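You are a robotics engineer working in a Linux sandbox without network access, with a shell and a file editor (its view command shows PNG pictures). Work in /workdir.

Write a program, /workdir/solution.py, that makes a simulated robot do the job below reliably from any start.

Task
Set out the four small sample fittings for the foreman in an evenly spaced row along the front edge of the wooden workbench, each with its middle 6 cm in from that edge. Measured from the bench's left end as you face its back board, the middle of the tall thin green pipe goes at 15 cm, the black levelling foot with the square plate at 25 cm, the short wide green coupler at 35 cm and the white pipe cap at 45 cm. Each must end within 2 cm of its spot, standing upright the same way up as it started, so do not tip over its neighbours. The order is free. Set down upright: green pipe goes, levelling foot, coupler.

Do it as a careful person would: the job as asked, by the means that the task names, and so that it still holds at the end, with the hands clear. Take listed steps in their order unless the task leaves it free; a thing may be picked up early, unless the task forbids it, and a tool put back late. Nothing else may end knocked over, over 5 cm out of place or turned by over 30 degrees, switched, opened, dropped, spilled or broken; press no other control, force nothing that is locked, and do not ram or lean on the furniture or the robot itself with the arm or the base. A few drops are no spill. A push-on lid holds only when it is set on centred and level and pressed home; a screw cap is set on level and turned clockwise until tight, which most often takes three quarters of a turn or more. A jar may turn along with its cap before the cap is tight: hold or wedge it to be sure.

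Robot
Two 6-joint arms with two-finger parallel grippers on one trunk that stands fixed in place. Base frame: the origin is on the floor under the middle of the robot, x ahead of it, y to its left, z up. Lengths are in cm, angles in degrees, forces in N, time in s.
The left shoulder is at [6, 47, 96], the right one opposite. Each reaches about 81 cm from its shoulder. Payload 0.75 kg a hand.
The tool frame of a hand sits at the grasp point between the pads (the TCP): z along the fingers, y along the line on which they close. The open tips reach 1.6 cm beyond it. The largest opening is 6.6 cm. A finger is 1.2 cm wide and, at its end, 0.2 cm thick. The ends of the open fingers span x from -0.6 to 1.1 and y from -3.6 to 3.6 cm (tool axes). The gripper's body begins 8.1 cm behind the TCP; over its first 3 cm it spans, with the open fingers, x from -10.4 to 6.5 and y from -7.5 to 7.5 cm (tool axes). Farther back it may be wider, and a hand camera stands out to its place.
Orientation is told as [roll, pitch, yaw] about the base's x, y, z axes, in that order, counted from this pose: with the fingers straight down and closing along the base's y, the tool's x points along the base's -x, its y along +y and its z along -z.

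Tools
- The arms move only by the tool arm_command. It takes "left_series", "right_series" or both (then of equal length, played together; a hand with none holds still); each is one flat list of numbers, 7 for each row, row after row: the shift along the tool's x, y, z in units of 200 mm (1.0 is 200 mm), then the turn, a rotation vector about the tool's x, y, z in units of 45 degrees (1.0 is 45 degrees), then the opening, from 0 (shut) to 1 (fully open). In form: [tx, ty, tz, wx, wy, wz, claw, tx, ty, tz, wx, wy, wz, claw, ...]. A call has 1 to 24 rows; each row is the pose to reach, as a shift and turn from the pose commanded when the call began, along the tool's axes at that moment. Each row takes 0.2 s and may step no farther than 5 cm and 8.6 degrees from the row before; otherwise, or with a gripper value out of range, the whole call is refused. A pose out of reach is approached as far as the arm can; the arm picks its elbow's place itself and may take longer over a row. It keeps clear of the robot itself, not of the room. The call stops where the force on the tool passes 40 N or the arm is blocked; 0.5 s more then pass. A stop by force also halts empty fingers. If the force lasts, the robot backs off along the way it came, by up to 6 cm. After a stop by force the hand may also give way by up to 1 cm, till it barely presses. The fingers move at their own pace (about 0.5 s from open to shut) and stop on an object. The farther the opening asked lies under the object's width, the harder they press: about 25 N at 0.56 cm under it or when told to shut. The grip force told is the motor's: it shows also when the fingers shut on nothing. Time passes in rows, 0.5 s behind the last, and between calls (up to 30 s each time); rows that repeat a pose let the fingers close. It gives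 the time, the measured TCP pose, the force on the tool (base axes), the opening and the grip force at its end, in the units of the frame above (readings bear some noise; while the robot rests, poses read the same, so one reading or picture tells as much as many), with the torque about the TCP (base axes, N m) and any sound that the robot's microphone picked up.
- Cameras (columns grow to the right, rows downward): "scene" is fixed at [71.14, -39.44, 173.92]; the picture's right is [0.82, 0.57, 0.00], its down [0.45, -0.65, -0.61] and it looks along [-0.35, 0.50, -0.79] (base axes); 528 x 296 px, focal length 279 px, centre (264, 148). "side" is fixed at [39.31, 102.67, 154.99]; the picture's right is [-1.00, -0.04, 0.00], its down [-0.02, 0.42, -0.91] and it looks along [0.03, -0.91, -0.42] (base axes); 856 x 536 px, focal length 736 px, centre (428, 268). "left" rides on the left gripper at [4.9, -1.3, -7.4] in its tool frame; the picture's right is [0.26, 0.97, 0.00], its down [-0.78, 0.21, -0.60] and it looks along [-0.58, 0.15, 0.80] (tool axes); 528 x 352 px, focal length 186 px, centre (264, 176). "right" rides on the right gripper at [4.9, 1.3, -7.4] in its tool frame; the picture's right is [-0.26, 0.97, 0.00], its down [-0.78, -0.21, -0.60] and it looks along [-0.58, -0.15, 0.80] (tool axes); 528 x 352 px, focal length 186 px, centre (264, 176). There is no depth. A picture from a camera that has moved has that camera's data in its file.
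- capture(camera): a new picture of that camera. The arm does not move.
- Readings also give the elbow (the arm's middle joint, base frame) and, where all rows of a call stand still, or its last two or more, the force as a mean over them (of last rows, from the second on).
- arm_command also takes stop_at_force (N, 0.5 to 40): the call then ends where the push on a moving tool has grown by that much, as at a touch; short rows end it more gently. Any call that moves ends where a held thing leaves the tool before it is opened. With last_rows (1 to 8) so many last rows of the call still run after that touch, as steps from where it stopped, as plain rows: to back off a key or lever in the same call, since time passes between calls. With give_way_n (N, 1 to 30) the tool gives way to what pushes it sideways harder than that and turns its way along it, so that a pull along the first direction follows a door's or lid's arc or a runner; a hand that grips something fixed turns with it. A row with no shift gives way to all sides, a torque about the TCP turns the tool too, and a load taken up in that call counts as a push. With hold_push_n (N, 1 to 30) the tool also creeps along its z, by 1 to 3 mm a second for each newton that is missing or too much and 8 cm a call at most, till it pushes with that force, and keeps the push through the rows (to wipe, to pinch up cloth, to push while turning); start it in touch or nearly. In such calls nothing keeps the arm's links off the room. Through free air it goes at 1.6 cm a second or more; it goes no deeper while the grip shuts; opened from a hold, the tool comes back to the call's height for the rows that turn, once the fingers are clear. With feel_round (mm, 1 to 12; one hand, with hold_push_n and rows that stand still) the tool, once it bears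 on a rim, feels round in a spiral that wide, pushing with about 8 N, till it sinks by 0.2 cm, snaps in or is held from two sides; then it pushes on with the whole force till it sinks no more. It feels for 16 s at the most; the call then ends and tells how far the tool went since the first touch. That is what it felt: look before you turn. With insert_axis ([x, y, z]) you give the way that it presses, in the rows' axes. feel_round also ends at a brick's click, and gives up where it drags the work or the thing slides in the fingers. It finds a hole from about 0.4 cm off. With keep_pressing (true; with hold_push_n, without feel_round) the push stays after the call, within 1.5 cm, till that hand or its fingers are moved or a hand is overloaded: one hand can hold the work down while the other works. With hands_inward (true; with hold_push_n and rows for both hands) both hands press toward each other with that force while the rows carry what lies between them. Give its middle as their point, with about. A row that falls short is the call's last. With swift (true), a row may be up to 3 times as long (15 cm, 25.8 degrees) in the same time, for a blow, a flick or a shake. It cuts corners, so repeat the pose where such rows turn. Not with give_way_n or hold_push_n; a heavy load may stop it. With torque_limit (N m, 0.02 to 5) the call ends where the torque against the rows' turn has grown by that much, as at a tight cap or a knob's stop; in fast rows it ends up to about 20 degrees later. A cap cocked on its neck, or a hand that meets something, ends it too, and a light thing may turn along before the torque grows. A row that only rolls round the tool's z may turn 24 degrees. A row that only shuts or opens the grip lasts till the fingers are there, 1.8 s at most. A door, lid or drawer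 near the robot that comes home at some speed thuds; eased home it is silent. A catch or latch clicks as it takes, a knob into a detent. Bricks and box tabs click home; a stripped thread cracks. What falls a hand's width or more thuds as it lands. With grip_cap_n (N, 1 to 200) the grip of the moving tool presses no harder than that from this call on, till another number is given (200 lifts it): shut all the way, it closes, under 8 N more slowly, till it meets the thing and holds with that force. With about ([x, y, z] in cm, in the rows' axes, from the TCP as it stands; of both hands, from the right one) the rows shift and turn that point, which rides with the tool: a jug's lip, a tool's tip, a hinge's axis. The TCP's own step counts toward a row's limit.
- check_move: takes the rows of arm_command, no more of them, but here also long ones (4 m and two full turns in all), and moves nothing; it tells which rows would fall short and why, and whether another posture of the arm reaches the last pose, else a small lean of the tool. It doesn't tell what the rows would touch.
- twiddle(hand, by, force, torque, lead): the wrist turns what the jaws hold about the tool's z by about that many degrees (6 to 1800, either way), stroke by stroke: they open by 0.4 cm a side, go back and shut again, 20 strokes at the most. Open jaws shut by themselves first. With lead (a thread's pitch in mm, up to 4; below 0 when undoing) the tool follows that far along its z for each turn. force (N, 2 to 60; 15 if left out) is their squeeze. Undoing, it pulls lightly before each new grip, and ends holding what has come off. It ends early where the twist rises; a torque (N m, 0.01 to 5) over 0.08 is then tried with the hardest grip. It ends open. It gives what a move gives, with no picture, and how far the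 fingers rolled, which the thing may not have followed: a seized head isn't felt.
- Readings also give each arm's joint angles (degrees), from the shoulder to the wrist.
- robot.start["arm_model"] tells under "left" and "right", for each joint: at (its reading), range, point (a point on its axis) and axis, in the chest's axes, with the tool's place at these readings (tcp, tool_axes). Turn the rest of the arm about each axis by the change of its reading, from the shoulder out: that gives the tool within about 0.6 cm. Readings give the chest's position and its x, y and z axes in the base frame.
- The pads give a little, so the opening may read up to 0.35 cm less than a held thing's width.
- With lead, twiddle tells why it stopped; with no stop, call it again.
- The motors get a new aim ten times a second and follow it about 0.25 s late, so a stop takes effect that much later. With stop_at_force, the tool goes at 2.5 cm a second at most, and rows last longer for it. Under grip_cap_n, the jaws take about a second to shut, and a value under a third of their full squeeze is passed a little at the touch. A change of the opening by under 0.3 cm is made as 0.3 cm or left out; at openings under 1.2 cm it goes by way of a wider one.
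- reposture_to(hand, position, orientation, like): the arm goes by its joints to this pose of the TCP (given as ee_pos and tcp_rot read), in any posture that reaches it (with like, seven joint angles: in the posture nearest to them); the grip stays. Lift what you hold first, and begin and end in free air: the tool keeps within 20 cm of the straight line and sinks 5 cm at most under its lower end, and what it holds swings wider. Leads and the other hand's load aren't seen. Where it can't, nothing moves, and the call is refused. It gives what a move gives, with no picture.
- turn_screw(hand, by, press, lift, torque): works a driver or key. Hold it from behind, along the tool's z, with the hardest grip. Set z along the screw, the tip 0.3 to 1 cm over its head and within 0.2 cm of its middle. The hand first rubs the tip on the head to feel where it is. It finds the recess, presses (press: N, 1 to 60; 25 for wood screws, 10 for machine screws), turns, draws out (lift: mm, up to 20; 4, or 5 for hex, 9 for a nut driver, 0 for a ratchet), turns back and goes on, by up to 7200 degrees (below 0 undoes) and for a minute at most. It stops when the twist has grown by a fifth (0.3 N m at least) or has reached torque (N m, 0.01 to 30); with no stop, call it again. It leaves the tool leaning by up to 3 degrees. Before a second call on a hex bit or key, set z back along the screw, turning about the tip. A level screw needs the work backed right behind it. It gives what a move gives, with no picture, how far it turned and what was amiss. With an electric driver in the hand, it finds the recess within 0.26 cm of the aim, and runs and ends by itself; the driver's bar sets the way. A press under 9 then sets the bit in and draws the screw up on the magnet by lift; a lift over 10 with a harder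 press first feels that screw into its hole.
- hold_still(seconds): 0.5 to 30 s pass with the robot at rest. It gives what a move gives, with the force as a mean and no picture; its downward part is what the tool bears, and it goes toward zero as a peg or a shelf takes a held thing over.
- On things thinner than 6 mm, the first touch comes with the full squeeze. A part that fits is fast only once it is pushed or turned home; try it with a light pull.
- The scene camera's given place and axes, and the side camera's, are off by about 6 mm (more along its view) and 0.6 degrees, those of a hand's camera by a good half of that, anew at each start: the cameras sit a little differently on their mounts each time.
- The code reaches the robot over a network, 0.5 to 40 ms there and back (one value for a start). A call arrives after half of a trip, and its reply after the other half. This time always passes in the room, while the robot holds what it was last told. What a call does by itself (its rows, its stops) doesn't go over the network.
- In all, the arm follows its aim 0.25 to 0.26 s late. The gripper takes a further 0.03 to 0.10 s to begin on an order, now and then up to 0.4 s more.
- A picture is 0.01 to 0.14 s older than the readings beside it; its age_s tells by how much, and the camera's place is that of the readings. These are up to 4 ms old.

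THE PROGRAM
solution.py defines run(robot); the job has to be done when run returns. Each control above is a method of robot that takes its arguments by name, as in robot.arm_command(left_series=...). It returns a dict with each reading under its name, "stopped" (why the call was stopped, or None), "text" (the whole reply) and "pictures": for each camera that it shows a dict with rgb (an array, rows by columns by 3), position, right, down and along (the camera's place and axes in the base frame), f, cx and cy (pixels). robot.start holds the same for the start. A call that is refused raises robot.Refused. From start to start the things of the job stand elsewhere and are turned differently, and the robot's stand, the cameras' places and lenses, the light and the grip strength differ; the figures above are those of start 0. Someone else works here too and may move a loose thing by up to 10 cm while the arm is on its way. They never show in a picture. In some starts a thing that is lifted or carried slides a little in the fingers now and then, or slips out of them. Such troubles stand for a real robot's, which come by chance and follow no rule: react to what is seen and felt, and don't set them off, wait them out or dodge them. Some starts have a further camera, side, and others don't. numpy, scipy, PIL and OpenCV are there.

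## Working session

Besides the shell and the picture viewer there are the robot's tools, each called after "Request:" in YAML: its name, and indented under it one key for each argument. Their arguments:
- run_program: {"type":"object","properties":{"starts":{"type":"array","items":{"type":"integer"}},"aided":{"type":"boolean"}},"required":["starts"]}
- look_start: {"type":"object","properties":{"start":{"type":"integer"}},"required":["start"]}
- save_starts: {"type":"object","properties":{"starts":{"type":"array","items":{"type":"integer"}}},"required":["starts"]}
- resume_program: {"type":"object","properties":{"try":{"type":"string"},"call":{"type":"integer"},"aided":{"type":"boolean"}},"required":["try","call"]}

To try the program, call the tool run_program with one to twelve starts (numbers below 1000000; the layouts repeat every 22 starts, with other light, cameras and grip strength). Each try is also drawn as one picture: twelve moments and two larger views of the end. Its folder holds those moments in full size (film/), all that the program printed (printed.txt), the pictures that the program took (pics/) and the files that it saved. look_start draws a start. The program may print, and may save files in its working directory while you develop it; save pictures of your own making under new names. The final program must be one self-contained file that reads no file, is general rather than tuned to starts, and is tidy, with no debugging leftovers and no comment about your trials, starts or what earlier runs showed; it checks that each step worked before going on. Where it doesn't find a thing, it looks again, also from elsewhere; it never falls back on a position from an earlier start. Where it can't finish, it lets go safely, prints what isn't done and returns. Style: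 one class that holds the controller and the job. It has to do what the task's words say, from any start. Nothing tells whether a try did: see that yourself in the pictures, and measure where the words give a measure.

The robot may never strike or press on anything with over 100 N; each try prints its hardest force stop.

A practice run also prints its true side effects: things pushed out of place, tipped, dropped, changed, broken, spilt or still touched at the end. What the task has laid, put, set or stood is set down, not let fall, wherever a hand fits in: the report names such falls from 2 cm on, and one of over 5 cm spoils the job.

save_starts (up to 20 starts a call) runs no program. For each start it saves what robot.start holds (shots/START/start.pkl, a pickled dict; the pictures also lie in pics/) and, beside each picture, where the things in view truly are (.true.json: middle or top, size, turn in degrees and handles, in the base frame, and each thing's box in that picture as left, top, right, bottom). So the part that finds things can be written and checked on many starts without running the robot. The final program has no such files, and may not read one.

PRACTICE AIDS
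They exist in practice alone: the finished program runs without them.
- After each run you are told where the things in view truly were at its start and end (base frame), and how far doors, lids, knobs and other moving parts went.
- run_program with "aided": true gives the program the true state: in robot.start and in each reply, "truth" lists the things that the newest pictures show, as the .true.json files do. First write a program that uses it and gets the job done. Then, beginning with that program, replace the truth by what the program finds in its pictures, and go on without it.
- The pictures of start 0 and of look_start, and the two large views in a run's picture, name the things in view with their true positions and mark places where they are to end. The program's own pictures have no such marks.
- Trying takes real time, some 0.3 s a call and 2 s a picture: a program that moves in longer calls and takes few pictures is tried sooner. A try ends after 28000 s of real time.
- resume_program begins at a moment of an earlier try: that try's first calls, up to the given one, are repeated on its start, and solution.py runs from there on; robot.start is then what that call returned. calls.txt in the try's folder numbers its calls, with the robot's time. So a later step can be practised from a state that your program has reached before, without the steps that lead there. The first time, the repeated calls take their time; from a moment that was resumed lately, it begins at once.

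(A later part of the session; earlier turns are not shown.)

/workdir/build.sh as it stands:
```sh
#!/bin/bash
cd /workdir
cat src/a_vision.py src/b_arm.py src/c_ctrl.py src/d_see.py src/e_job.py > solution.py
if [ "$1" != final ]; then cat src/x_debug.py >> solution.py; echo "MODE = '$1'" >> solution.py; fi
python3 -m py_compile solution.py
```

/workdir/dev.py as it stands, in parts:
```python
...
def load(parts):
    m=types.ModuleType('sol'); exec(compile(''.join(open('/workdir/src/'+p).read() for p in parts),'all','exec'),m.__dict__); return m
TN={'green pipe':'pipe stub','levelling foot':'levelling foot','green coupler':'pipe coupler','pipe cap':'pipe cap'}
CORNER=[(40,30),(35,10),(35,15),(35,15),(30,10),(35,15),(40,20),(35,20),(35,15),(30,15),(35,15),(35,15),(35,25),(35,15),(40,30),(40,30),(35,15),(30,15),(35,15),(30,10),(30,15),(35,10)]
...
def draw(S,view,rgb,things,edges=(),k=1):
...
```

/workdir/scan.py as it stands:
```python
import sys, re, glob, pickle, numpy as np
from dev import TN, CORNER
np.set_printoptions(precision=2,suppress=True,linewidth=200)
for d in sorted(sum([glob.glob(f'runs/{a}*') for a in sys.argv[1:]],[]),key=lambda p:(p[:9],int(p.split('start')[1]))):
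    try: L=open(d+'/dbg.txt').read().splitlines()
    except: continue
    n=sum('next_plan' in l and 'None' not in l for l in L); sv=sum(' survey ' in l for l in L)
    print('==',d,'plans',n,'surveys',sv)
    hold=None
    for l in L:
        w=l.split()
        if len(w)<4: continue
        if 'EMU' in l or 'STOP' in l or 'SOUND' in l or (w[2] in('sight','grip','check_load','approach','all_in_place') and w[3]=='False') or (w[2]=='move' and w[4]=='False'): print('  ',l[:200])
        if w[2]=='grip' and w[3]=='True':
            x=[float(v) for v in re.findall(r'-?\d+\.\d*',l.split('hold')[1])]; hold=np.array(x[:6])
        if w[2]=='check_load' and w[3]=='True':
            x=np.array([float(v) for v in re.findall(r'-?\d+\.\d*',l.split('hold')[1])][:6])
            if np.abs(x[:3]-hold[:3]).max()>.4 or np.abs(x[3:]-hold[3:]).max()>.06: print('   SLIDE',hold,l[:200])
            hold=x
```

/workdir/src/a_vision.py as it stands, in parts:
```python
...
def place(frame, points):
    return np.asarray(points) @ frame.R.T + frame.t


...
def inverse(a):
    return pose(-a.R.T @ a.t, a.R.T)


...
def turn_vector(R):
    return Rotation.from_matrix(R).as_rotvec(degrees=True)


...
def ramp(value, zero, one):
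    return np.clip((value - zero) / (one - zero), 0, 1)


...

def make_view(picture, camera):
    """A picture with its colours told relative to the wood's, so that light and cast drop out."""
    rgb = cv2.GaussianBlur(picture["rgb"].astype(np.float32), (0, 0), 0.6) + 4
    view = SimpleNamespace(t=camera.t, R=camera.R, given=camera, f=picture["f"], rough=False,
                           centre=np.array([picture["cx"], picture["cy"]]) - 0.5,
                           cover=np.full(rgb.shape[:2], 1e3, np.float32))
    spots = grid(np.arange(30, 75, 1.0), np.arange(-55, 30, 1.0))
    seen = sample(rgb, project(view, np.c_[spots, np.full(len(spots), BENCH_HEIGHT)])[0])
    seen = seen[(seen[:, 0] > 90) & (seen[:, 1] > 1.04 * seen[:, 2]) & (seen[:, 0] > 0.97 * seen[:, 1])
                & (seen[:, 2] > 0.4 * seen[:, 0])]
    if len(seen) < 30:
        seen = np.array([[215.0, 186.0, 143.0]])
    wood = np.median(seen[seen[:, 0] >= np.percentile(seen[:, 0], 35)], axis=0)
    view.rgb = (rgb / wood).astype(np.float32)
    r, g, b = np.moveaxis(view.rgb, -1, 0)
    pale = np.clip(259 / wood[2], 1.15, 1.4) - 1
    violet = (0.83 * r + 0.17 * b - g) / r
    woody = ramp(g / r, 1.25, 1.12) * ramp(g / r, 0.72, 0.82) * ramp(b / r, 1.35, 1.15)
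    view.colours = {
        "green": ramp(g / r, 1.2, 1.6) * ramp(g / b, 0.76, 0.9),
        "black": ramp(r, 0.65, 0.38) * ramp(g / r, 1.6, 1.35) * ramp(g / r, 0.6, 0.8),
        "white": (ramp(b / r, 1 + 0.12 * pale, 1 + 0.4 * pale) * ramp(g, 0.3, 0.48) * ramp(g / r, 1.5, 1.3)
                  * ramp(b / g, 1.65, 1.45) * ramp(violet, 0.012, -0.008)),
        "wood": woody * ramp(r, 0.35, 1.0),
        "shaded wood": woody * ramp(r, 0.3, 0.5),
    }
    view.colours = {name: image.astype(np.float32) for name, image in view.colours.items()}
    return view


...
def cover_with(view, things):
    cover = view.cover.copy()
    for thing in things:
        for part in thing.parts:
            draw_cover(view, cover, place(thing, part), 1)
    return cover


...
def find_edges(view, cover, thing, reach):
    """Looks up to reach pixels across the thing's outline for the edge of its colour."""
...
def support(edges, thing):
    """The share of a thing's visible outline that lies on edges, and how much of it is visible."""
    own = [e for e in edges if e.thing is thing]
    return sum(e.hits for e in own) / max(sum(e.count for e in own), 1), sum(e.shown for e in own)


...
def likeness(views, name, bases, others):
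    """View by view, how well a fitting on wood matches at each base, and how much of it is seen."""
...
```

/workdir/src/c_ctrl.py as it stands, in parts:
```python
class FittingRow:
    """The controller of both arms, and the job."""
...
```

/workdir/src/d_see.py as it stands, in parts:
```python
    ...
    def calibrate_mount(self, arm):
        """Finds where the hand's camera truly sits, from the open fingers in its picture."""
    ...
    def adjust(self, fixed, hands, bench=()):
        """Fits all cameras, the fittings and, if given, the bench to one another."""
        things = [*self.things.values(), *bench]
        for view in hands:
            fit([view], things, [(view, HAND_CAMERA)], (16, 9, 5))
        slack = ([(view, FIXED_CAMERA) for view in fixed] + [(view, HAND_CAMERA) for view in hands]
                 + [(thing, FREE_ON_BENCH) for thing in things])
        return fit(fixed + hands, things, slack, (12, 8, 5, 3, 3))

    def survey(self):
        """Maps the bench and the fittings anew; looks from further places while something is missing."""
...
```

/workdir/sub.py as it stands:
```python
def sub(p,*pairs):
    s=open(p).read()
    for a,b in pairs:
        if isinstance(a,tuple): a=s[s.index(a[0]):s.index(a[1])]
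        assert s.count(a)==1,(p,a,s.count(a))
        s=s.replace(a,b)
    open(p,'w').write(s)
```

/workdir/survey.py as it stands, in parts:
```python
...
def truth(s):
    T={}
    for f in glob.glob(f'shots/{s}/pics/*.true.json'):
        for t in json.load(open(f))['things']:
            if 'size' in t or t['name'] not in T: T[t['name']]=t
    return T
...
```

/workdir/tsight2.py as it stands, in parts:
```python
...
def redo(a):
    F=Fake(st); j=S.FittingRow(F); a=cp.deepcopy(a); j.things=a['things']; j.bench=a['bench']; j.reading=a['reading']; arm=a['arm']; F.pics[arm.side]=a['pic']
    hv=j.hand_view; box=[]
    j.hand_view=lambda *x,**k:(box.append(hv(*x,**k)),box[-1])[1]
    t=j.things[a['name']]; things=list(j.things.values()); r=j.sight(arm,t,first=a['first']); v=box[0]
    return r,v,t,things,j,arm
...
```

```bash
cd /workdir && mkdir -p v/src_a && cp src/* v/src_a/ && python3 - <<'E'
from sub import sub
p='src/a_vision.py'; s=open(p).read()
old_head=s[s.index('    if len(seen) < 30:'):s.index('    woody = ')]
old_white=s[s.index('        "white": ('):s.index('        "wood": woody')]
sub(p,(old_head,'''    wood = wood_colour(seen, np.array([215.0, 186.0, 143.0]))
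    view.rgb = (rgb / wood).astype(np.float32)
    r, g, b = np.moveaxis(view.rgb, -1, 0)
'''),(old_white,'''        "white": whiteness(rgb, wood_colour(seen[seen[:, 0] < 252], wood)) * ramp(g, 0.3, 0.48),
'''),('def make_view(picture, camera):','''def wood_colour(samples, default):
    """The median colour of the better lit samples of wood, if there are enough of them."""
    if len(samples) < 30:
        return default
    return np.median(samples[samples[:, 0] >= np.percentile(samples[:, 0], 35)], axis=0)


def whiteness(rgb, wood):
    """How white each pixel is: bluer than wood, but neither violet like chalk nor yellow with glare."""
    r, g, b = np.moveaxis(rgb / wood, -1, 0)
    red_clipped, green_clipped, _ = np.moveaxis(ramp(rgb, 250, 257), -1, 0)
    r = r + red_clipped * (g - r).clip(0)
    violet = ramp((0.83 * r + 0.17 * b - g) / r, -0.006, 0.014) * (1 - red_clipped)
    glare = green_clipped * ramp(rgb[..., 2], 245, 225)
    return ramp(b / r, 1.05, 1.16) * ramp(g / r, 1.5, 1.3) * ramp(b / g, 1.65, 1.45) * (1 - violet) * (1 - glare)


def make_view(picture, camera):'''))
E
cat > tclip3.py <<'E'
from dev import *
import copy as cp, tsight2 as T, glob
from survey import truth
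from multiprocessing import Pool
P=['a_vision.py','b_arm.py','c_ctrl.py','d_see.py','e_job.py']
SV=pickle.load(open('v/surveys.pkl','rb'))
def mod(name):
    S=types.ModuleType('s'); exec(''.join(open(name+'/'+p).read() for p in P),S.__dict__); return S
def gain(pic,k): return {**pic,'rgb':np.clip(pic['rgb']*np.array(k),0,255).astype('u1')}
def test(arg):
    name,k=arg; S=mod(name); out=f'{name} gain {k}'; R={}
    for a in SV:
        if 'pipe cap' not in a['things']: continue
        v=S.make_view(gain(a['pic'],k),a['cam']); v.cover=a['cover'].astype('f4'); t=a['things']['pipe cap']; o=[x for x in a['things'].values() if x is not t]
        sh,seen=S.support([S.find_edges(v,S.cover_with(v,o),t,3)],t)
        if seen>.7:
            sc,share=next(S.likeness([v],'pipe cap',t.t[None],o)); R.setdefault(a['kind'],[]).append((sh,sc[0]/max(share[0],.01)))
    for kk,x in R.items():
        y=np.array(x); out+=f'\n  {kk} sup {np.percentile(y[:,0],[0,10,50])} score {np.percentile(y[:,1],[0,10,50])}'
    T.S=S; sup=S.support; last=[]; S.support=lambda e,t:(last.append(sup(e,t)),last[-1])[1]; X=[]; F=[]
    for a in T.A:
        if a['name']!='pipe cap': continue
        r,v,t,_,j,arm=T.redo({**a,'pic':gain(a['pic'],k)})
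        if a['sup'][1]<.1: F.append(round(last[-1][0],2))
        else: X.append((last[-1][0],r,np.linalg.norm((t.t-arm.shift)-(a['after']-a['shift'])) if a['ok'] else 0))
    X=np.array(X); return out+f'\n  sights sup {np.percentile(X[:,0],[0,2,10,50])} fails {(X[:,1]==0).sum()}/{len(X)} change {np.percentile(X[:,2],[50,95,100])} false {F}'
if __name__=='__main__': print('\n'.join(Pool(2).map(test,[(n,k) for k in (1,.7,1.12,1.25,(1.06,1,.92),(.94,1,1.08)) for n in ('v/src_a','src')],1)))
E
time python3 tclip3.py
```

```text
v/src_a gain 1
  scene sup [0.87 0.91 0.95] score [0.75 0.85 0.96]
  side sup [0.56 0.86 0.95] score [0.57 0.91 1.  ]
  hand sup [0.   0.52 0.93] score [0.   0.51 0.97]
  sights sup [0.29 0.52 0.74 0.81] fails 2/143 change [0.   0.03 0.07] false [0.04, 0.0, 0.0, 0.0]
src gain 1
  scene sup [0.87 0.91 0.95] score [0.74 0.84 0.95]
  side sup [0.8  0.87 0.96] score [0.89 0.91 0.98]
  hand sup [0.5  0.85 0.93] score [0.42 0.76 0.97]
  sights sup [0.6  0.69 0.75 0.81] fails 0/143 change [0.   0.03 0.12] false [0.04, 0.0, 0.0, 0.0]
v/src_a gain 0.7
  scene sup [0.87 0.9  0.95] score [0.74 0.85 0.97]
  side sup [0.56 0.87 0.95] score [0.55 0.91 1.  ]
  hand sup [0.   0.52 0.91] score [0.   0.46 0.97]
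  sights sup [0.25 0.49 0.74 0.81] fails 3/143 change [0.   0.03 0.17] false [0.35, 0.0, 0.0, 0.0]
src gain 0.7
  scene sup [0.87 0.9  0.95] score [0.74 0.85 0.96]
  side sup [0.56 0.87 0.96] score [0.55 0.91 1.  ]
  hand sup [0.   0.53 0.92] score [0.   0.51 0.97]
  sights sup [0.26 0.52 0.75 0.81] fails 3/143 change [0.   0.03 0.15] false [0.01, 0.0, 0.0, 0.0]
v/src_a gain 1.12
  scene sup [0.   0.81 0.94] score [0.   0.76 0.92]
  side sup [0.   0.47 0.94] score [0.   0.47 0.99]
  hand sup [0.   0.   0.91] score [-0.18 -0.    0.95]
  sights sup [0.   0.02 0.64 0.8 ] fails 9/143 change [0.01 0.07 3.48] false [0.09, 0.0, 0.0, 0.0]
src gain 1.12
  scene sup [0.89 0.91 0.95] score [0.73 0.85 0.93]
  side sup [0.86 0.88 0.95] score [0.67 0.85 0.96]
  hand sup [0.44 0.84 0.93] score [0.18 0.74 0.96]
  sights sup [0.64 0.71 0.75 0.82] fails 0/143 change [0.01 0.05 0.1 ] false [0.03, 0.0, 0.0, 0.0]
v/src_a gain 1.25
  scene sup [0.   0.09 0.88] score [0.   0.02 0.65]
  side sup [0.   0.   0.89] score [-0.    0.    0.95]
  hand sup [0.   0.   0.57] score [-0.03 -0.    0.59]
  sights sup [0.   0.   0.   0.74] fails 47/143 change [0.03 0.41 1.43] false [0.03, 0.0, 0.0, 0.0]
src gain 1.25
  scene sup [0.53 0.88 0.95] score [0.2  0.81 0.95]
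  side sup [0.7  0.88 0.95] score [0.52 0.84 0.97]
  hand sup [0.44 0.76 0.93] score [0.13 0.61 0.93]
  sights sup [0.07 0.66 0.75 0.82] fails 1/143 change [0.01 0.08 3.1 ] false [0.01, 0.0, 0.0, 0.0]
v/src_a gain (1.06, 1, 0.92)
  scene sup [0.87 0.9  0.95] score [0.76 0.85 0.96]
  side sup [0.53 0.86 0.96] score [0.51 0.9  1.  ]
  hand sup [0.   0.48 0.91] score [0.   0.42 0.97]
  sights sup [0.16 0.26 0.74 0.81] fails 7/143 change [0.01 0.05 2.51] false [0.54, 0.0, 0.0, 0.0]
src gain (1.06, 1, 0.92)
  scene sup [0.89 0.9  0.95] score [0.61 0.77 0.92]
  side sup [0.8  0.87 0.96] score [0.55 0.87 0.97]
  hand sup [0.   0.75 0.92] score [-0.02  0.57  0.97]
  sights sup [0.62 0.71 0.76 0.81] fails 0/143 change [0.01 0.04 0.1 ] false [0.46, 0.0, 0.0, 0.0]
v/src_a gain (0.94, 1, 1.08)
  scene sup [0.87 0.91 0.95] score [0.74 0.85 0.96]
  side sup [0.59 0.86 0.96] score [0.58 0.91 1.  ]
  hand sup [0.   0.66 0.93] score [0.   0.57 0.97]
  sights sup [0.39 0.58 0.74 0.81] fails 1/143 change [0.01 0.03 0.08] false [0.05, 0.0, 0.0, 0.0]
src gain (0.94, 1, 1.08)
  scene sup [0.87 0.91 0.95] score [0.74 0.85 0.95]
  side sup [0.59 0.86 0.96] score [0.59 0.91 1.  ]
  hand sup [0.03 0.67 0.93] score [0.   0.6  0.97]
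  sights sup [0.39 0.65 0.75 0.81] fails 1/143 change [0.01 0.03 0.1 ] false [0.05, 0.0, 0.0, 0.0]
real	1m0.491s
user	1m52.344s
sys	0m1.240s
```

```bash
cd /workdir && cat > tsurvey.py <<'E'
from dev import *
import glob
from survey import truth
from multiprocessing import Pool
P=['a_vision.py','b_arm.py','c_ctrl.py','d_see.py','e_job.py']
class Out(Exception): pass
class Loose:
    Refused=KeyError
    def __init__(s,st,L,k,side):
        s.k=k; s.C=[]; last=st
        for n,a,o in L:
            if n=='capture':
                if side or a['camera']!='side': s.C.append((a['camera'],o,last))
            else: last=o
        s.start={**st,'pictures':{c:s.gain(p) for c,p in st['pictures'].items() if side or c!='side'}}; s.i=0; s.stop=5+side
    def gain(s,p): return {**p,'rgb':np.clip(p['rgb']*np.array(s.k),0,255).astype('u1')}
    def arm_command(s,**k): return s.C[s.i][2]
    def capture(s,camera):
        if s.i>=s.stop: raise Out
        c,o,_=s.C[s.i]; s.i+=1; assert c==camera; return {'pictures':{c:s.gain(o['pictures'][c])}}
def one(arg):
    name,k,side,d=arg; S=types.ModuleType('s'); exec(''.join(open(name+'/'+p).read() for p in P),S.__dict__)
    s=int(d.split('start')[1]); Tt={**truth(s%22+22),**truth(s%22)}; st,L,M=pickle.load(open(d+'/log.pkl','rb')); R=Loose(st,L,k,side); j=S.FittingRow(R)
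    for a in j.arms: j.calibrate_mount(a)
    j.reading=R.C[0][2]; j.withdraw=lambda a:None; j.move=lambda arm,*t,**kw:(setattr(j,'reading',R.arm_command()),True)[1]
    try: j.survey()
    except Out: return s,'round2',[n[-4:] for n in TN if n not in j.things],j.bench.seen
    return s,max(np.linalg.norm(S.place(S.inverse(j.bench),t.t)[:2]-(np.array(Tt[TN[n]]['centre'][:2])-CORNER[s%22])) for n,t in j.things.items())
if __name__=='__main__':
    D=sorted(glob.glob('runs/01[147]*'))
    with Pool(2) as p:
        for name,k,side in eval(sys.argv[1]):
            r=p.map(one,[(name,k,side,d) for d in D],1); e=[x[1] for x in r if len(x)==2]
            print(name,k,side,'err',np.percentile(e,[50,90,100]),[x for x in r if len(x)>2 or x[1]>1.2],flush=True)
E
python3 - <<'E'
import pickle,glob,numpy as np
# is there a clipping plateau under 255 anywhere?
rows=[]
for f in sorted(glob.glob('/workdir/shots/*/start.pkl')):
    d=pickle.load(open(f,'rb'))
    for c,p in d['pictures'].items():
        r=p['rgb'][...,0].ravel(); h=np.bincount(r,minlength=256)/len(r); top=int(np.percentile(r,99.95))
        rows.append((f.split('/')[-2],c,top,h[252:].sum(),h[top-6:top+1].sum()))
print('most clipped',sorted(rows,key=lambda x:-x[3])[:4])
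print('piles under 255',sorted([x for x in rows if x[2]<252],key=lambda x:-x[4])[:6])
E
time python3 tsurvey.py "[('src',1,1),('src',1,0),('src',1.15,1),('src',1.15,0),('src',.65,0)]"
```

```text
most clipped [('58', 'scene', 255, np.float64(0.34056997338247336), np.float64(0.3617296273546273)), ('56', 'side', 255, np.float64(0.150419776119403), np.float64(0.16366255753940578)), ('222', 'right', 255, np.float64(0.13406615874655647), np.float64(0.1491208247245179)), ('55', 'scene', 255, np.float64(0.1295620904995905), np.float64(0.14152078214578215))]
piles under 255 [('500015', 'right', 225, np.float64(0.0), np.float64(0.02076338670798898)), ('51', 'right', 244, np.float64(0.0), np.float64(0.012805612947658404)), ('29', 'right', 237, np.float64(0.0), np.float64(0.01137439738292011)), ('52', 'right', 236, np.float64(0.0), np.float64(0.010685692148760332)), ('16', 'right', 233, np.float64(0.0), np.float64(0.010239109848484848)), ('999999', 'right', 235, np.float64(0.0), np.float64(0.010169163223140494))]
src 1 1 err [0.24 0.35 0.43] []
src 1 0 err [0.28 0.51 1.69] [(2220, np.float64(1.6927750970335163))]
src 1.15 1 err [0.22 0.34 0.37] [(768905, 'round2', ['pler'], True)]
src 1.15 0 err [0.25 0.49 1.66] [(2220, np.float64(1.656663601118138)), (768905, 'round2', ['pler'], True)]
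src 0.65 0 err [ 0.31  0.54 50.02] [(2215, np.float64(50.01729429805335)), (2220, np.float64(1.769346260637542))]
real	2m23.253s
user	4m26.627s
sys	0m4.702s
```

```bash
cd /workdir && cat > t2220.py <<'E'
from tsurvey import *
d=sys.argv[1]; S=load(P); s=int(d.split('start')[1]); Tt={**truth(s%22+22),**truth(s%22)}; st,L,M=pickle.load(open(d+'/log.pkl','rb')); R=Loose(st,L,float(sys.argv[2]),0); j=S.FittingRow(R)
for a in j.arms: j.calibrate_mount(a)
j.reading=R.C[0][2]; j.withdraw=lambda a:None; j.move=lambda arm,*t,**kw:(setattr(j,'reading',R.arm_command()),True)[1]
mv=S.make_view; V=[]
def make_view(p,c): v=mv(p,c); v.pic=p; V.append(v); return v
S.make_view=make_view; adj=j.adjust
def adjust(f,h,b=()):
    print('before',{n[-4:]:(t.t[:2]-Tt[TN[n]]['centre'][:2]) for n,t in j.things.items()},j.bench.t[:2]-CORNER[s%22],j.bench.seen)
    e=adj(f,h,b); print('after ',{n[-4:]:(t.t[:2]-Tt[TN[n]]['centre'][:2]) for n,t in j.things.items()},j.bench.t[:2]-CORNER[s%22],S.turn_vector(j.bench.R))
    print('   ',[(getattr(x.thing,'name','bench')[-4:],x.hits,x.count) for x in e if x.count]); return e
j.adjust=adjust; j.survey()
for n,t in j.things.items(): print(n,S.place(S.inverse(j.bench),t.t)[:2]-(np.array(Tt[TN[n]]['centre'][:2])-CORNER[s%22]))
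ims=[cv2.resize(draw(S,v,v.pic['rgb'],[*j.things.values(),j.bench]),(528,352)) for v in V]+[cv2.resize(pickle.load(open('shots/58/start.pkl','rb'))['pictures']['scene']['rgb'][:,:,::-1],(528,352))]
cv2.imwrite('v/m3.png',np.vstack([np.hstack(ims[:3]),np.hstack(ims[3:6])]))
E
python3 t2220.py runs/014_start2220 1
```

```text
before {'foot': array([-1.79, -0.69]), 'pipe': array([-2.8 , -0.52]), ' cap': array([-1.89, -0.86]), 'pler': array([-2.11, -1.49])} [-2.55  3.28] False
after  {'foot': array([-0.56,  0.23]), 'pipe': array([-2.04,  0.25]), ' cap': array([-0.46,  0.12]), 'pler': array([-0.35, -0.01])} [-2.55  3.28] [0. 0. 0.]
    [('foot', 69, 70), ('pipe', 35, 39), (' cap', 34, 39), ('pler', 31, 32), ('foot', 83, 88), ('pipe', 4, 67), (' cap', 19, 22), ('pler', 28, 28), ('pipe', 40, 60), ('foot', 119, 119), (' cap', 32, 32), ('pler', 51, 51), ('foot', 88, 88), (' cap', 45, 48), ('pler', 57, 57)]
before {'foot': array([-0.56,  0.23]), 'pipe': array([-2.04,  0.25]), ' cap': array([-0.46,  0.12]), 'pler': array([-0.35, -0.01])} [-0.8   0.09] True
after  {'foot': array([0.09, 0.19]), 'pipe': array([-1.72,  0.02]), ' cap': array([0.13, 0.05]), 'pler': array([ 0.11, -0.08])} [-0.03  0.25] [-0.   -0.   -0.07]
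    [('foot', 69, 70), ('pipe', 26, 39), (' cap', 35, 39), ('pler', 31, 32), ('ench', 95, 95), ('foot', 87, 87), ('pipe', 5, 67), (' cap', 19, 22), ('pler', 26, 27), ('ench', 81, 82), ('pipe', 44, 63), ('ench', 33, 57), ('foot', 119, 119), (' cap', 31, 32), ('pler', 50, 50), ('foot', 87, 87), (' cap', 45, 48), ('pler', 56, 56), ('ench', 64, 76)]
levelling foot [ 0.16 -0.04]
green pipe [-1.68 -0.22]
pipe cap [ 0.2  -0.17]
green coupler [ 0.21 -0.31]
```

View /workdir/v/m3.png

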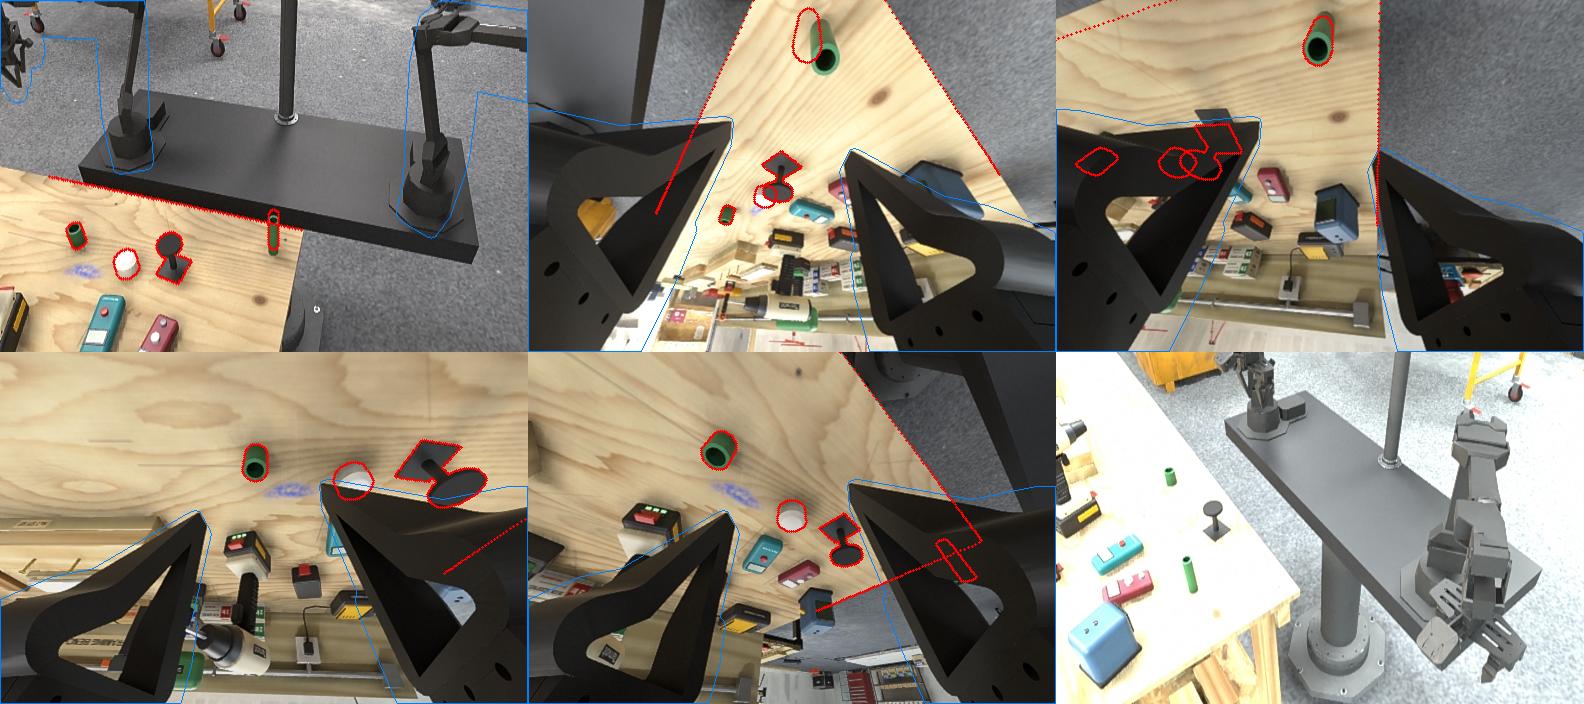

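```bash
cd /workdir && for v in w1 w2; do mkdir -p v/$v; cp src/* v/$v/; done && sed -i 's/return fit(fixed + hands, things, slack, (12, 8, 5, 3, 3))/return fit(fixed + hands, things, slack, (20, 14, 9, 5, 3, 3))/' v/w1/d_see.py && sed -i 's/return fit(fixed + hands, things, slack, (12, 8, 5, 3, 3))/return fit(fixed + hands, things, slack, (28, 18, 12, 8, 5, 3, 3))/' v/w2/d_see.py && time python3 tsurvey.py "[('v/w1',1,0),('v/w2',1,0),('v/w1',1,1),('v/w2',1,1),('v/w1',1.15,0),('v/w2',1.15,0)]"; python3 - <<'E'
import pickle,glob,numpy as np,cv2
rows=[]
for f in sorted(glob.glob('/workdir/shots/*/start.pkl')):
    d=pickle.load(open(f,'rb'))
    for c,p in d['pictures'].items():
        rows.append((f.split('/')[-2],c,[round(float((p['rgb'][...,i]>251).mean()),3) for i in range(3)],round(float(p['rgb'].mean()))))
print(sorted(rows,key=lambda x:-x[2][1])[:10]); print(sorted(rows,key=lambda x:x[3])[:8]); print(sum('side' in pickle.load(open(f,'rb'))['pictures'] for f in glob.glob('/workdir/shots/*/start.pkl')),len(glob.glob('/workdir/shots/*/start.pkl')))
E
```

```text
v/w1 1 0 err [0.28 0.48 0.53] []
v/w2 1 0 err [0.27 0.49 0.54] []
v/w1 1 1 err [0.25 0.36 0.38] []
v/w2 1 1 err [0.24 0.36 0.38] []
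v/w1 1.15 0 err [0.24 0.45 0.49] [(768905, 'round2', ['pler'], True)]
v/w2 1.15 0 err [0.25 0.46 0.54] [(768905, 'round2', ['pler'], True)]
[('58', 'scene', [0.341, 0.369, 0.321], 197), ('654321', 'side', [0.119, 0.06, 0.002], 123), ('15', 'right', [0.11, 0.054, 0.002], 110), ('37', 'scene', [0.082, 0.052, 0.006], 128), ('37', 'left', [0.056, 0.044, 0.035], 144), ('59', 'left', [0.087, 0.041, 0.002], 104), ('1004', 'scene', [0.126, 0.035, 0.002], 123), ('41', 'side', [0.096, 0.035, 0.001], 110), ('654321', 'scene', [0.104, 0.034, 0.006], 125), ('56', 'side', [0.15, 0.031, 0.003], 141)]
[('12', 'right', [0.0, 0.0, 0.0], 71), ('17', 'left', [0.0, 0.0, 0.0], 76), ('57', 'right', [0.0, 0.0, 0.0], 77), ('200012', 'left', [0.0, 0.0, 0.0], 78), ('19', 'scene', [0.0, 0.0, 0.0], 79), ('24', 'side', [0.0, 0.0, 0.0], 79), ('30', 'left', [0.001, 0.0, 0.0], 79), ('34', 'right', [0.0, 0.0, 0.0], 79)]
80 80
real	2m59.354s
user	5m35.045s
sys	0m5.055s
```

```bash
cd /workdir && cp v/w1/d_see.py src/d_see.py && ./build.sh
```

```text
(no output)
```

Request:
run_program:
  starts: [58,37,654321,56,1004,768905]

```text
start 58: the program ran to its end; ended at 308 s after 221 calls; force stops 0; side effects: none; picture: runs/018_start58/film.png
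truly, at the start (base frame, cm): pipe stub middle [61.7, 14.3, 94.5], turned -100.0 degrees; levelling foot middle [48.8, 0.4, 93.7], turned 103.0 degrees; pipe coupler middle [51.9, -26.1, 92.1], turned -165.0 degrees; pipe cap middle [55.1, -7.9, 91.8], turned -18.0 degrees
truly, at the end (base frame, cm): pipe stub middle [46.4, 14.8, 94.5], turned -108.0 degrees; levelling foot middle [45.8, 5.0, 93.7], turned 104.0 degrees; pipe coupler middle [45.8, -4.9, 92.1], turned -158.0 degrees; pipe cap middle [46.3, -14.6, 91.8], turned -52.0 degrees
truly, parts that move: laser distance meter clear button slides from 0 (shut) to 4 (open) mm: -0 at the start, -0 to -0 on the way, -0 at the end; laser distance meter measure button slides from 0 (shut) to 4 (open) mm: -0 at the start, -0 to -0 on the way, -0 at the end; drill driver chuck turns from 0 (shut) to 360 (open) degrees: -0 at the start, -0 to -0 on the way, -0 at the end; drill driver trigger slides from 0 (shut) to 8 (open) mm: -0 at the start, -0 to -0 on the way, -0 at the end; drill driver battery latch turns from 0 (shut) to 50 (open) degrees: 0 at the start, 0 to 0 on the way, 0 at the end; moisture meter power button slides from 0 (shut) to 4 (open) mm: -0 at the start, -0 to -0 on the way, -0 at the end; drill driver direction switch slides from 0 (shut) to 12 (open) mm: 0 at the start, 0 to 0 on the way, 0 at the end; laser level switch turns from 0 (shut) to 50 (open) degrees: -0 at the start, -0 to -0 on the way, -0 at the end
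Done: the green pipe is 0.5 cm from its spot.
Done: the levelling foot is 0.3 cm from its spot.
Done: the green coupler is 0.2 cm from its spot.
Done: the pipe cap is 0.4 cm from its spot.

start 37: the program ran to its end; ended at 258 s after 200 calls; force stops 0; side effects: none; picture: runs/018_start37/film.png
truly, at the start (base frame, cm): pipe stub middle [50.7, 8.4, 94.5], turned 97.0 degrees; levelling foot middle [50.1, -3.1, 93.7], turned -68.0 degrees; pipe coupler middle [52.4, -26.3, 92.1], turned -137.0 degrees; pipe cap middle [56.6, -13.7, 91.8], turned 118.0 degrees
truly, at the end (base frame, cm): pipe stub middle [46.2, 14.7, 94.5], turned 100.0 degrees; levelling foot middle [46.1, 5.1, 93.7], turned -61.0 degrees; pipe coupler middle [46.0, -4.9, 92.1], turned -101.0 degrees; pipe cap middle [46.4, -14.5, 91.8], turned 124.0 degrees
truly, parts that move: laser distance meter clear button slides from 0 (shut) to 4 (open) mm: -0 at the start, -0 to -0 on the way, -0 at the end; moisture meter power button slides from 0 (shut) to 4 (open) mm: -0 at the start, -0 to -0 on the way, -0 at the end; laser distance meter measure button slides from 0 (shut) to 4 (open) mm: -0 at the start, -0 to -0 on the way, -0 at the end; drill driver chuck turns from 0 (shut) to 360 (open) degrees: -0 at the start, -0 to -0 on the way, -0 at the end; drill driver trigger slides from 0 (shut) to 8 (open) mm: -0 at the start, -0 to -0 on the way, -0 at the end; drill driver battery latch turns from 0 (shut) to 50 (open) degrees: 0 at the start, 0 to 0 on the way, 0 at the end; spare battery latch turns from 0 (shut) to 50 (open) degrees: -0 at the start, -0 to -0 on the way, -0 at the end; drill driver direction switch slides from 0 (shut) to 12 (open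) mm: 0 at the start, 0 to 0 on the way, 0 at the end
Done: the green pipe is 0.4 cm from its spot.
Done: the levelling foot is 0.1 cm from its spot.
Done: the green coupler is 0.1 cm from its spot.
Done: the pipe cap is 0.5 cm from its spot.

start 654321: the program ran to its end; ended at 238 s after 190 calls; force stops 0; side effects: none; picture: runs/018_start654321/film.png
truly, at the start (base frame, cm): pipe stub middle [37.3, -15.3, 94.5], turned -54.0 degrees; levelling foot middle [44.0, -22.5, 93.7], turned 141.0 degrees; pipe coupler middle [44.7, -43.8, 92.1], turned -25.0 degrees; pipe cap middle [41.1, -32.1, 91.8], turned -21.0 degrees; drill driver chuck middle [61.9, -49.0, 111.7], turned to -0.0 degrees (shut 0.0, open 360.0)
truly, at the end (base frame, cm): pipe stub middle [36.4, -4.8, 94.5], turned -32.0 degrees; levelling foot middle [36.1, -15.0, 93.7], turned 155.0 degrees; pipe coupler middle [36.1, -24.9, 92.1], turned 30.0 degrees; pipe cap middle [36.2, -34.8, 91.8], turned -22.0 degrees
truly, parts that move: drill driver chuck turns from 0 (shut) to 360 (open) degrees: -0 at the start, -0 to -0 on the way, -0 at the end; laser distance meter clear button slides from 0 (shut) to 4 (open) mm: -0 at the start, -0 to -0 on the way, -0 at the end; laser distance meter measure button slides from 0 (shut) to 4 (open) mm: -0 at the start, -0 to -0 on the way, -0 at the end; moisture meter power button slides from 0 (shut) to 4 (open) mm: -0 at the start, -0 to -0 on the way, -0 at the end; drill driver trigger slides from 0 (shut) to 8 (open) mm: -0 at the start, -0 to -0 on the way, -0 at the end; drill driver direction switch slides from 0 (shut) to 12 (open) mm: 0 at the start, 0 to 0 on the way, 0 at the end; drill driver battery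 latch turns from 0 (shut) to 50 (open) degrees: 0 at the start, 0 to 0 on the way, 0 at the end; spare battery latch turns from 0 (shut) to 50 (open) degrees: -0 at the start, -0 to -0 on the way, -0 at the end
Done: the green pipe is 0.4 cm from its spot.
Done: the levelling foot is 0.1 cm from its spot.
Done: the green coupler is 0.1 cm from its spot.
Done: the pipe cap is 0.2 cm from its spot.

start 56: the program ran to its end; ended at 258 s after 197 calls; force stops 0; side effects: none; picture: runs/018_start56/film.png
truly, at the start (base frame, cm): pipe stub middle [60.2, 16.8, 94.5], turned 39.0 degrees; levelling foot middle [55.4, -9.1, 93.7], turned 88.0 degrees; pipe coupler middle [46.9, -23.3, 92.1], turned 87.0 degrees; pipe cap middle [45.0, -15.7, 91.8], turned 4.0 degrees; drill driver chuck middle [66.9, -34.0, 111.7], turned to -0.0 degrees (shut 0.0, open 360.0); moisture meter power button middle [67.2, -11.3, 93.5], slid to -0.0 (shut 0.0, open 0.4); drill driver trigger middle [72.4, -32.0, 106.6], slid to -0.0 (shut 0.0, open 0.8)
truly, at the end (base frame, cm): pipe stub middle [41.4, 9.5, 94.5], turned 22.0 degrees; levelling foot middle [41.2, 0.3, 93.7], turned 104.0 degrees; pipe coupler middle [41.1, -9.8, 92.1], turned 167.0 degrees; pipe cap middle [41.5, -20.0, 91.8], turned 19.0 degrees
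truly, parts that move: drill driver chuck turns from 0 (shut) to 360 (open) degrees: -0 at the start, -0 to -0 on the way, -0 at the end; moisture meter power button slides from 0 (shut) to 4 (open) mm: -0 at the start, -0 to -0 on the way, -0 at the end; drill driver trigger slides from 0 (shut) to 8 (open) mm: -0 at the start, -0 to -0 on the way, -0 at the end; laser distance meter clear button slides from 0 (shut) to 4 (open) mm: -0 at the start, -0 to -0 on the way, -0 at the end; laser distance meter measure button slides from 0 (shut) to 4 (open) mm: -0 at the start, -0 to -0 on the way, -0 at the end; laser level switch turns from 0 (shut) to 50 (open) degrees: -0 at the start, -0 to -0 on the way, -0 at the end; drill driver direction switch slides from 0 (shut) to 12 (open) mm: 0 at the start, 0 to 0 on the way, 0 at the end; drill driver battery latch turns from 0 (shut) to 50 (open) degrees: 0 at the start, 0 to 0 on the way, 0 at the end
Done: the green pipe is 0.6 cm from its spot.
Done: the levelling foot is 0.4 cm from its spot.
Done: the green coupler is 0.2 cm from its spot.
Done: the pipe cap is 0.5 cm from its spot.

start 1004: the program ran to its end; ended at 296 s after 235 calls; force stops 0; side effects: none; picture: runs/018_start1004/film.png
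truly, at the start (base frame, cm): pipe stub middle [61.7, 14.3, 94.5], turned -100.0 degrees; levelling foot middle [48.8, 0.4, 93.7], turned 103.0 degrees; pipe coupler middle [51.9, -26.1, 92.1], turned -165.0 degrees; pipe cap middle [55.1, -7.9, 91.8], turned -18.0 degrees; drill driver chuck middle [71.9, -29.0, 111.7], turned to -0.0 degrees (shut 0.0, open 360.0)
truly, at the end (base frame, cm): pipe stub middle [46.3, 14.7, 94.5], turned -104.0 degrees; framing bench top top [83.0, -90.0, 90.0], turned -90.0 degrees; levelling foot middle [46.2, 5.1, 93.7], turned 104.0 degrees; pipe coupler middle [46.0, -4.7, 92.1], turned -149.0 degrees; pipe cap middle [46.1, -14.8, 91.8], turned -2.0 degrees
truly, parts that move: drill driver chuck turns from 0 (shut) to 360 (open) degrees: -0 at the start, -0 to -0 on the way, -0 at the end; laser distance meter clear button slides from 0 (shut) to 4 (open) mm: -0 at the start, -0 to -0 on the way, -0 at the end; laser distance meter measure button slides from 0 (shut) to 4 (open) mm: -0 at the start, -0 to -0 on the way, -0 at the end; laser level switch turns from 0 (shut) to 50 (open) degrees: -0 at the start, -0 to -0 on the way, -0 at the end; moisture meter power button slides from 0 (shut) to 4 (open) mm: -0 at the start, -0 to -0 on the way, -0 at the end; drill driver trigger slides from 0 (shut) to 8 (open) mm: -0 at the start, -0 to -0 on the way, -0 at the end; drill driver battery latch turns from 0 (shut) to 50 (open) degrees: 0 at the start, 0 to 0 on the way, 0 at the end; drill driver direction switch slides from 0 (shut) to 12 (open) mm: 0 at the start, 0 to 0 on the way, 0 at the end
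Done: the green pipe is 0.5 cm from its spot.
Done: the levelling foot is 0.2 cm from its spot.
Done: the green coupler is 0.1 cm from its spot.
Done: the pipe cap is 0.2 cm from its spot.

start 768905: the program ran to its end; ended at 249 s after 192 calls; force stops 0; side effects: none; picture: runs/018_start768905/film.png
truly, at the start (base frame, cm): pipe stub middle [59.0, 7.5, 94.5], turned -27.0 degrees; levelling foot middle [45.7, -8.2, 93.7], turned 150.0 degrees; pipe coupler middle [50.5, -37.0, 92.1], turned 131.0 degrees; pipe cap middle [52.0, -28.4, 91.8], turned 64.0 degrees; moisture meter power button middle [67.2, -21.3, 93.5], slid to -0.0 (shut 0.0, open 0.4)
truly, at the end (base frame, cm): pipe stub middle [41.2, -0.3, 94.5], turned -42.0 degrees; levelling foot middle [41.2, -9.7, 93.7], turned 153.0 degrees; pipe coupler middle [41.3, -19.7, 92.1], turned 145.0 degrees; pipe cap middle [41.3, -29.5, 91.8], turned 68.0 degrees
truly, parts that move: moisture meter power button slides from 0 (shut) to 4 (open) mm: -0 at the start, -0 to -0 on the way, -0 at the end; drill driver chuck turns from 0 (shut) to 360 (open) degrees: -0 at the start, -0 to -0 on the way, -0 at the end; laser distance meter measure button slides from 0 (shut) to 4 (open) mm: -0 at the start, -0 to -0 on the way, -0 at the end; laser distance meter clear button slides from 0 (shut) to 4 (open) mm: -0 at the start, -0 to -0 on the way, -0 at the end; drill driver trigger slides from 0 (shut) to 8 (open) mm: -0 at the start, -0 to -0 on the way, -0 at the end; drill driver direction switch slides from 0 (shut) to 12 (open) mm: 0 at the start, 0 to 0 on the way, 0 at the end; drill driver battery latch turns from 0 (shut) to 50 (open) degrees: 0 at the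 start, 0 to 0 on the way, 0 at the end; spare battery latch turns from 0 (shut) to 50 (open) degrees: -0 at the start, -0 to -0 on the way, -0 at the end
Done: the green pipe is 0.4 cm from its spot.
Done: the levelling foot is 0.3 cm from its spot.
Done: the green coupler is 0.4 cm from its spot.
Done: the pipe cap is 0.4 cm from its spot.
```

```bash
cd /workdir && python3 scan.py 018; for s in 58 1004; do echo == $s; grep -E "next_plan|survey|grip |check_load" runs/018_start$s/dbg.txt | cut -c1-190; done; python3 - <<'E'
import pickle,numpy as np
st,L,M=pickle.load(open('/workdir/runs/018_start58/log.pkl','rb'))
print([round(float(o['pictures']['scene']['rgb'].mean())) for n,a,o in L if n=='capture' and a['camera']=='scene'])
E
```

```text
== runs/018_start37 plans 4 surveys 2
   SLIDE [ 1.05 -0.01  2.52 -0.43 -0.   -0.9 ] 162 202s check_load True ('pler', 0.18, 0.84) w 3.15 hold [ 1.12 -0.03  3.17] [-0.39 -0.01 -0.92] base [46.46 -4.94 91.74] true [None, None]
== runs/018_start56 plans 4 surveys 2
== runs/018_start58 plans 5 surveys 3
   22 50s sight False ('foot', 0.4, 0.9) shift [-0.29  1.33  1.11] twist [ 4.9  1.9 -2.8] at [50.25  0.12] true None
   22 50s approach False
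== runs/018_start1004 plans 5 surveys 2
   SLIDE [ 3.42 -0.    4.49 -0.58  0.   -0.81] 116 150s check_load True ('pipe', 0.64, 0.76) w 2.33 hold [4.37 0.02 5.71] [-0.57  0.   -0.82] base [61.79 14.87 90.39] true [None, None]
== runs/018_start654321 plans 4 surveys 2
== runs/018_start768905 plans 4 surveys 2
== 58
17 40s survey bench [40.34 29.65] True  pipe [ 21.77 -15.72] pler [ 11.94 -56.34] foot [  8.79 -29.7 ]  cap [ 15.16 -38.04]
17 40s next_plan levelling foot left tilt 35 cost 0.5 stops [array([49.03, -0.09, 98.9 ]), array([46.26,  4.63, 98.9 ])]
40 90s survey bench [40.47 30.72] True  pipe [ 21.86 -15.79] pler [ 11.93 -56.56] foot [  8.82 -29.86]  cap [ 15.2  -38.21]
40 90s next_plan levelling foot left tilt 35 cost 0.6 stops [array([49.13,  0.82, 98.9 ]), array([46.34,  5.69, 98.9 ])]
55 108s grip True w 5.13 f 32.2 hold (array([ 4.18, -0.  ,  5.43]), array([-0.58,  0.  , -0.82]))
57 109s check_load True ('foot', 0.15, 0.84) w 5.13 hold [4.1  0.05 5.32] [-0.57 -0.   -0.82] base [49.02  0.97 92.11] true [None, None]
61 111s check_load True ('foot', 0.18, 0.81) w 5.13 hold [4.1  0.05 5.31] [-0.57 -0.   -0.82] base [46.27  5.83 91.95] true [None, None]
81 134s next_plan green coupler right tilt 30 cost 0.0 stops [array([ 52.12, -25.89,  94.9 ]), array([47.27, -7.86, 94.9 ]), array([46.29, -4.31, 94.9 ])]
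95 150s grip True w 3.29 f 30.9 hold (array([1.45, 0.  , 2.29]), array([-0.5 , -0.  , -0.87]))
97 151s check_load True ('pler', 0.37, 0.89) w 3.29 hold [ 1.42 -0.02  2.53] [-0.53 -0.   -0.85] base [ 52.47 -25.85  91.72] true [None, None]
102 158s check_load True ('pler', 0.28, 0.75) w 3.29 hold [ 1.42 -0.03  2.54] [-0.53 -0.   -0.85] base [46.43 -4.35 92.59] true [None, None]
122 182s next_plan green pipe left tilt 40 cost 0.7 stops [array([62.25, 14.8 , 97.8 ]), array([46.39, 15.69, 97.8 ])]
137 200s grip True w 2.32 f 32.0 hold (array([ 3.84, -0.  ,  4.27]), array([-0.65,  0.  , -0.76]))
139 201s check_load True ('pipe', 0.47, 0.75) w 2.32 hold [3.79 0.08 3.98] [-0.66 -0.01 -0.75] base [62.04 15.01 92.23] true [None, None]
143 206s check_load True ('pipe', 0.47, 0.78) w 2.32 hold [3.79 0.08 4.01] [-0.65 -0.01 -0.76] base [46.3  15.93 92.29] true [None, None]
162 227s next_plan pipe cap right tilt 40 cost 1.6 stops [array([55.47, -7.57, 94.6 ]), array([ 47.24, -14.32,  94.6 ]), array([ 46.24, -14.31,  94.6 ])]
178 246s grip True w 5.02 f 32.1 hold (array([1.88, 0.  , 1.68]), array([-0.64, -0.  , -0.76]))
180 247s check_load True (' cap', 0.38, 0.75) w 5.02 hold [1.88 0.   1.68] [-0.64 -0.   -0.76] base [55.34 -7.7  91.9 ] true [None, None]
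184 252s check_load True (' cap', 0.05, 0.99) w 5.02 hold [1.77 0.02 1.81] [-0.64 -0.   -0.77] base [ 46.21 -14.37  92.37] true [None, None]
203 274s next_plan None
219 306s survey bench [40.47 30.63] True  pipe [  6.37 -15.25] pler [  5.84 -35.07]  cap [  6.35 -44.91] foot [  5.81 -25.15]
219 306s next_plan None
== 1004
19 42s survey bench [40.26 30.65] True  foot [  8.8  -29.85]  cap [ 15.2  -38.27] pipe [ 21.81 -15.77] pler [ 11.94 -56.56]
19 42s next_plan levelling foot left tilt 35 cost 0.3 stops [array([48.84,  0.74, 98.9 ]), array([46.08,  5.61, 98.9 ])]
34 60s grip True w 5.18 f 32.3 hold (array([ 3.78, -0.  ,  5.57]), array([-0.57,  0.  , -0.82]))
36 61s check_load True ('foot', 0.18, 0.78) w 5.18 hold [3.79 0.05 5.5 ] [-0.56  0.   -0.83] base [48.88  1.02 91.81] true [None, None]
40 63s check_load True ('foot', 0.15, 0.61) w 5.18 hold [3.78 0.05 5.49] [-0.56  0.   -0.83] base [46.16  5.4  92.06] true [None, None]
59 84s next_plan green coupler right tilt 30 cost 0.0 stops [array([ 51.79, -25.99,  94.9 ]), array([46.99, -7.96, 94.9 ]), array([46.01, -4.39, 94.9 ])]
73 101s grip True w 3.18 f 26.8 hold (array([1.46, 0.  , 2.32]), array([-0.5 , -0.  , -0.86]))
75 102s check_load True ('pler', 0.41, 0.74) w 3.18 hold [ 1.53 -0.09  2.38] [-0.51 -0.   -0.86] base [ 51.91 -26.14  91.92] true [None, None]
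80 109s check_load True ('pler', 0.34, 0.72) w 3.18 hold [ 1.55 -0.09  2.35] [-0.52 -0.   -0.85] base [46.09 -4.71 92.44] true [None, None]
99 132s next_plan green pipe left tilt 35 cost 0.6 stops [array([61.95, 14.7 , 97.8 ]), array([46.15, 15.61, 97.8 ])]
114 149s grip True w 2.34 f 31.6 hold (array([ 3.42, -0.  ,  4.49]), array([-0.58,  0.  , -0.81]))
116 150s check_load True ('pipe', 0.64, 0.76) w 2.33 hold [4.37 0.02 5.71] [-0.57  0.   -0.82] base [61.79 14.87 90.39] true [None, None]
117 150s check_load True ('pipe', 0.25, 0.76) w 2.33 hold [4.37 0.02 5.71] [-0.57  0.   -0.82] base [61.79 14.87 90.39] true [None, None]
135 172s next_plan green pipe left tilt 40 cost 1.0 stops [array([62.25, 14.68, 97.8 ]), array([46.15, 15.61, 97.8 ])]
151 189s grip True w 2.32 f 31.8 hold (array([3.69, 0.  , 4.25]), array([-0.64, -0.  , -0.76]))
153 191s check_load True ('pipe', 0.3, 0.79) w 2.32 hold [3.57 0.05 3.98] [-0.64 -0.   -0.77] base [61.92 14.67 92.33] true [None, None]
157 195s check_load True ('pipe', 0.35, 0.78) w 2.32 hold [3.57 0.05 3.96] [-0.64 -0.01 -0.77] base [46.22 15.7  92.58] true [None, None]
176 216s next_plan pipe cap right tilt 30 cost 1.5 stops [array([55.17, -7.73, 94.6 ]), array([ 52.96, -11.44,  94.6 ]), array([ 45.94, -14.39,  94.6 ])]
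192 236s grip True w 5.04 f 30.0 hold (array([1.37, 0.  , 1.99]), array([-0.5 , -0.  , -0.86]))
194 237s check_load True (' cap', 0.22, 0.8) w 5.04 hold [ 1.31 -0.05  2.01] [-0.47  0.01 -0.88] base [55.31 -7.99 91.86] true [None, None]
198 241s check_load True (' cap', 0.12, 0.91) w 5.02 hold [ 1.31 -0.02  2.02] [-0.48  0.   -0.88] base [ 45.71 -14.62  91.96] true [None, None]
217 263s next_plan None
233 295s survey bench [40.11 30.69] True  foot [  6.21 -25.03]  cap [  6.12 -45.07] pler [  6.03 -34.96] pipe [  6.3  -15.36]
233 295s next_plan None
[194, 201, 196, 201, 201, 201, 194, 193, 192, 192, 194, 199, 200, 200, 194, 193, 192, 192, 194, 194, 194]
```

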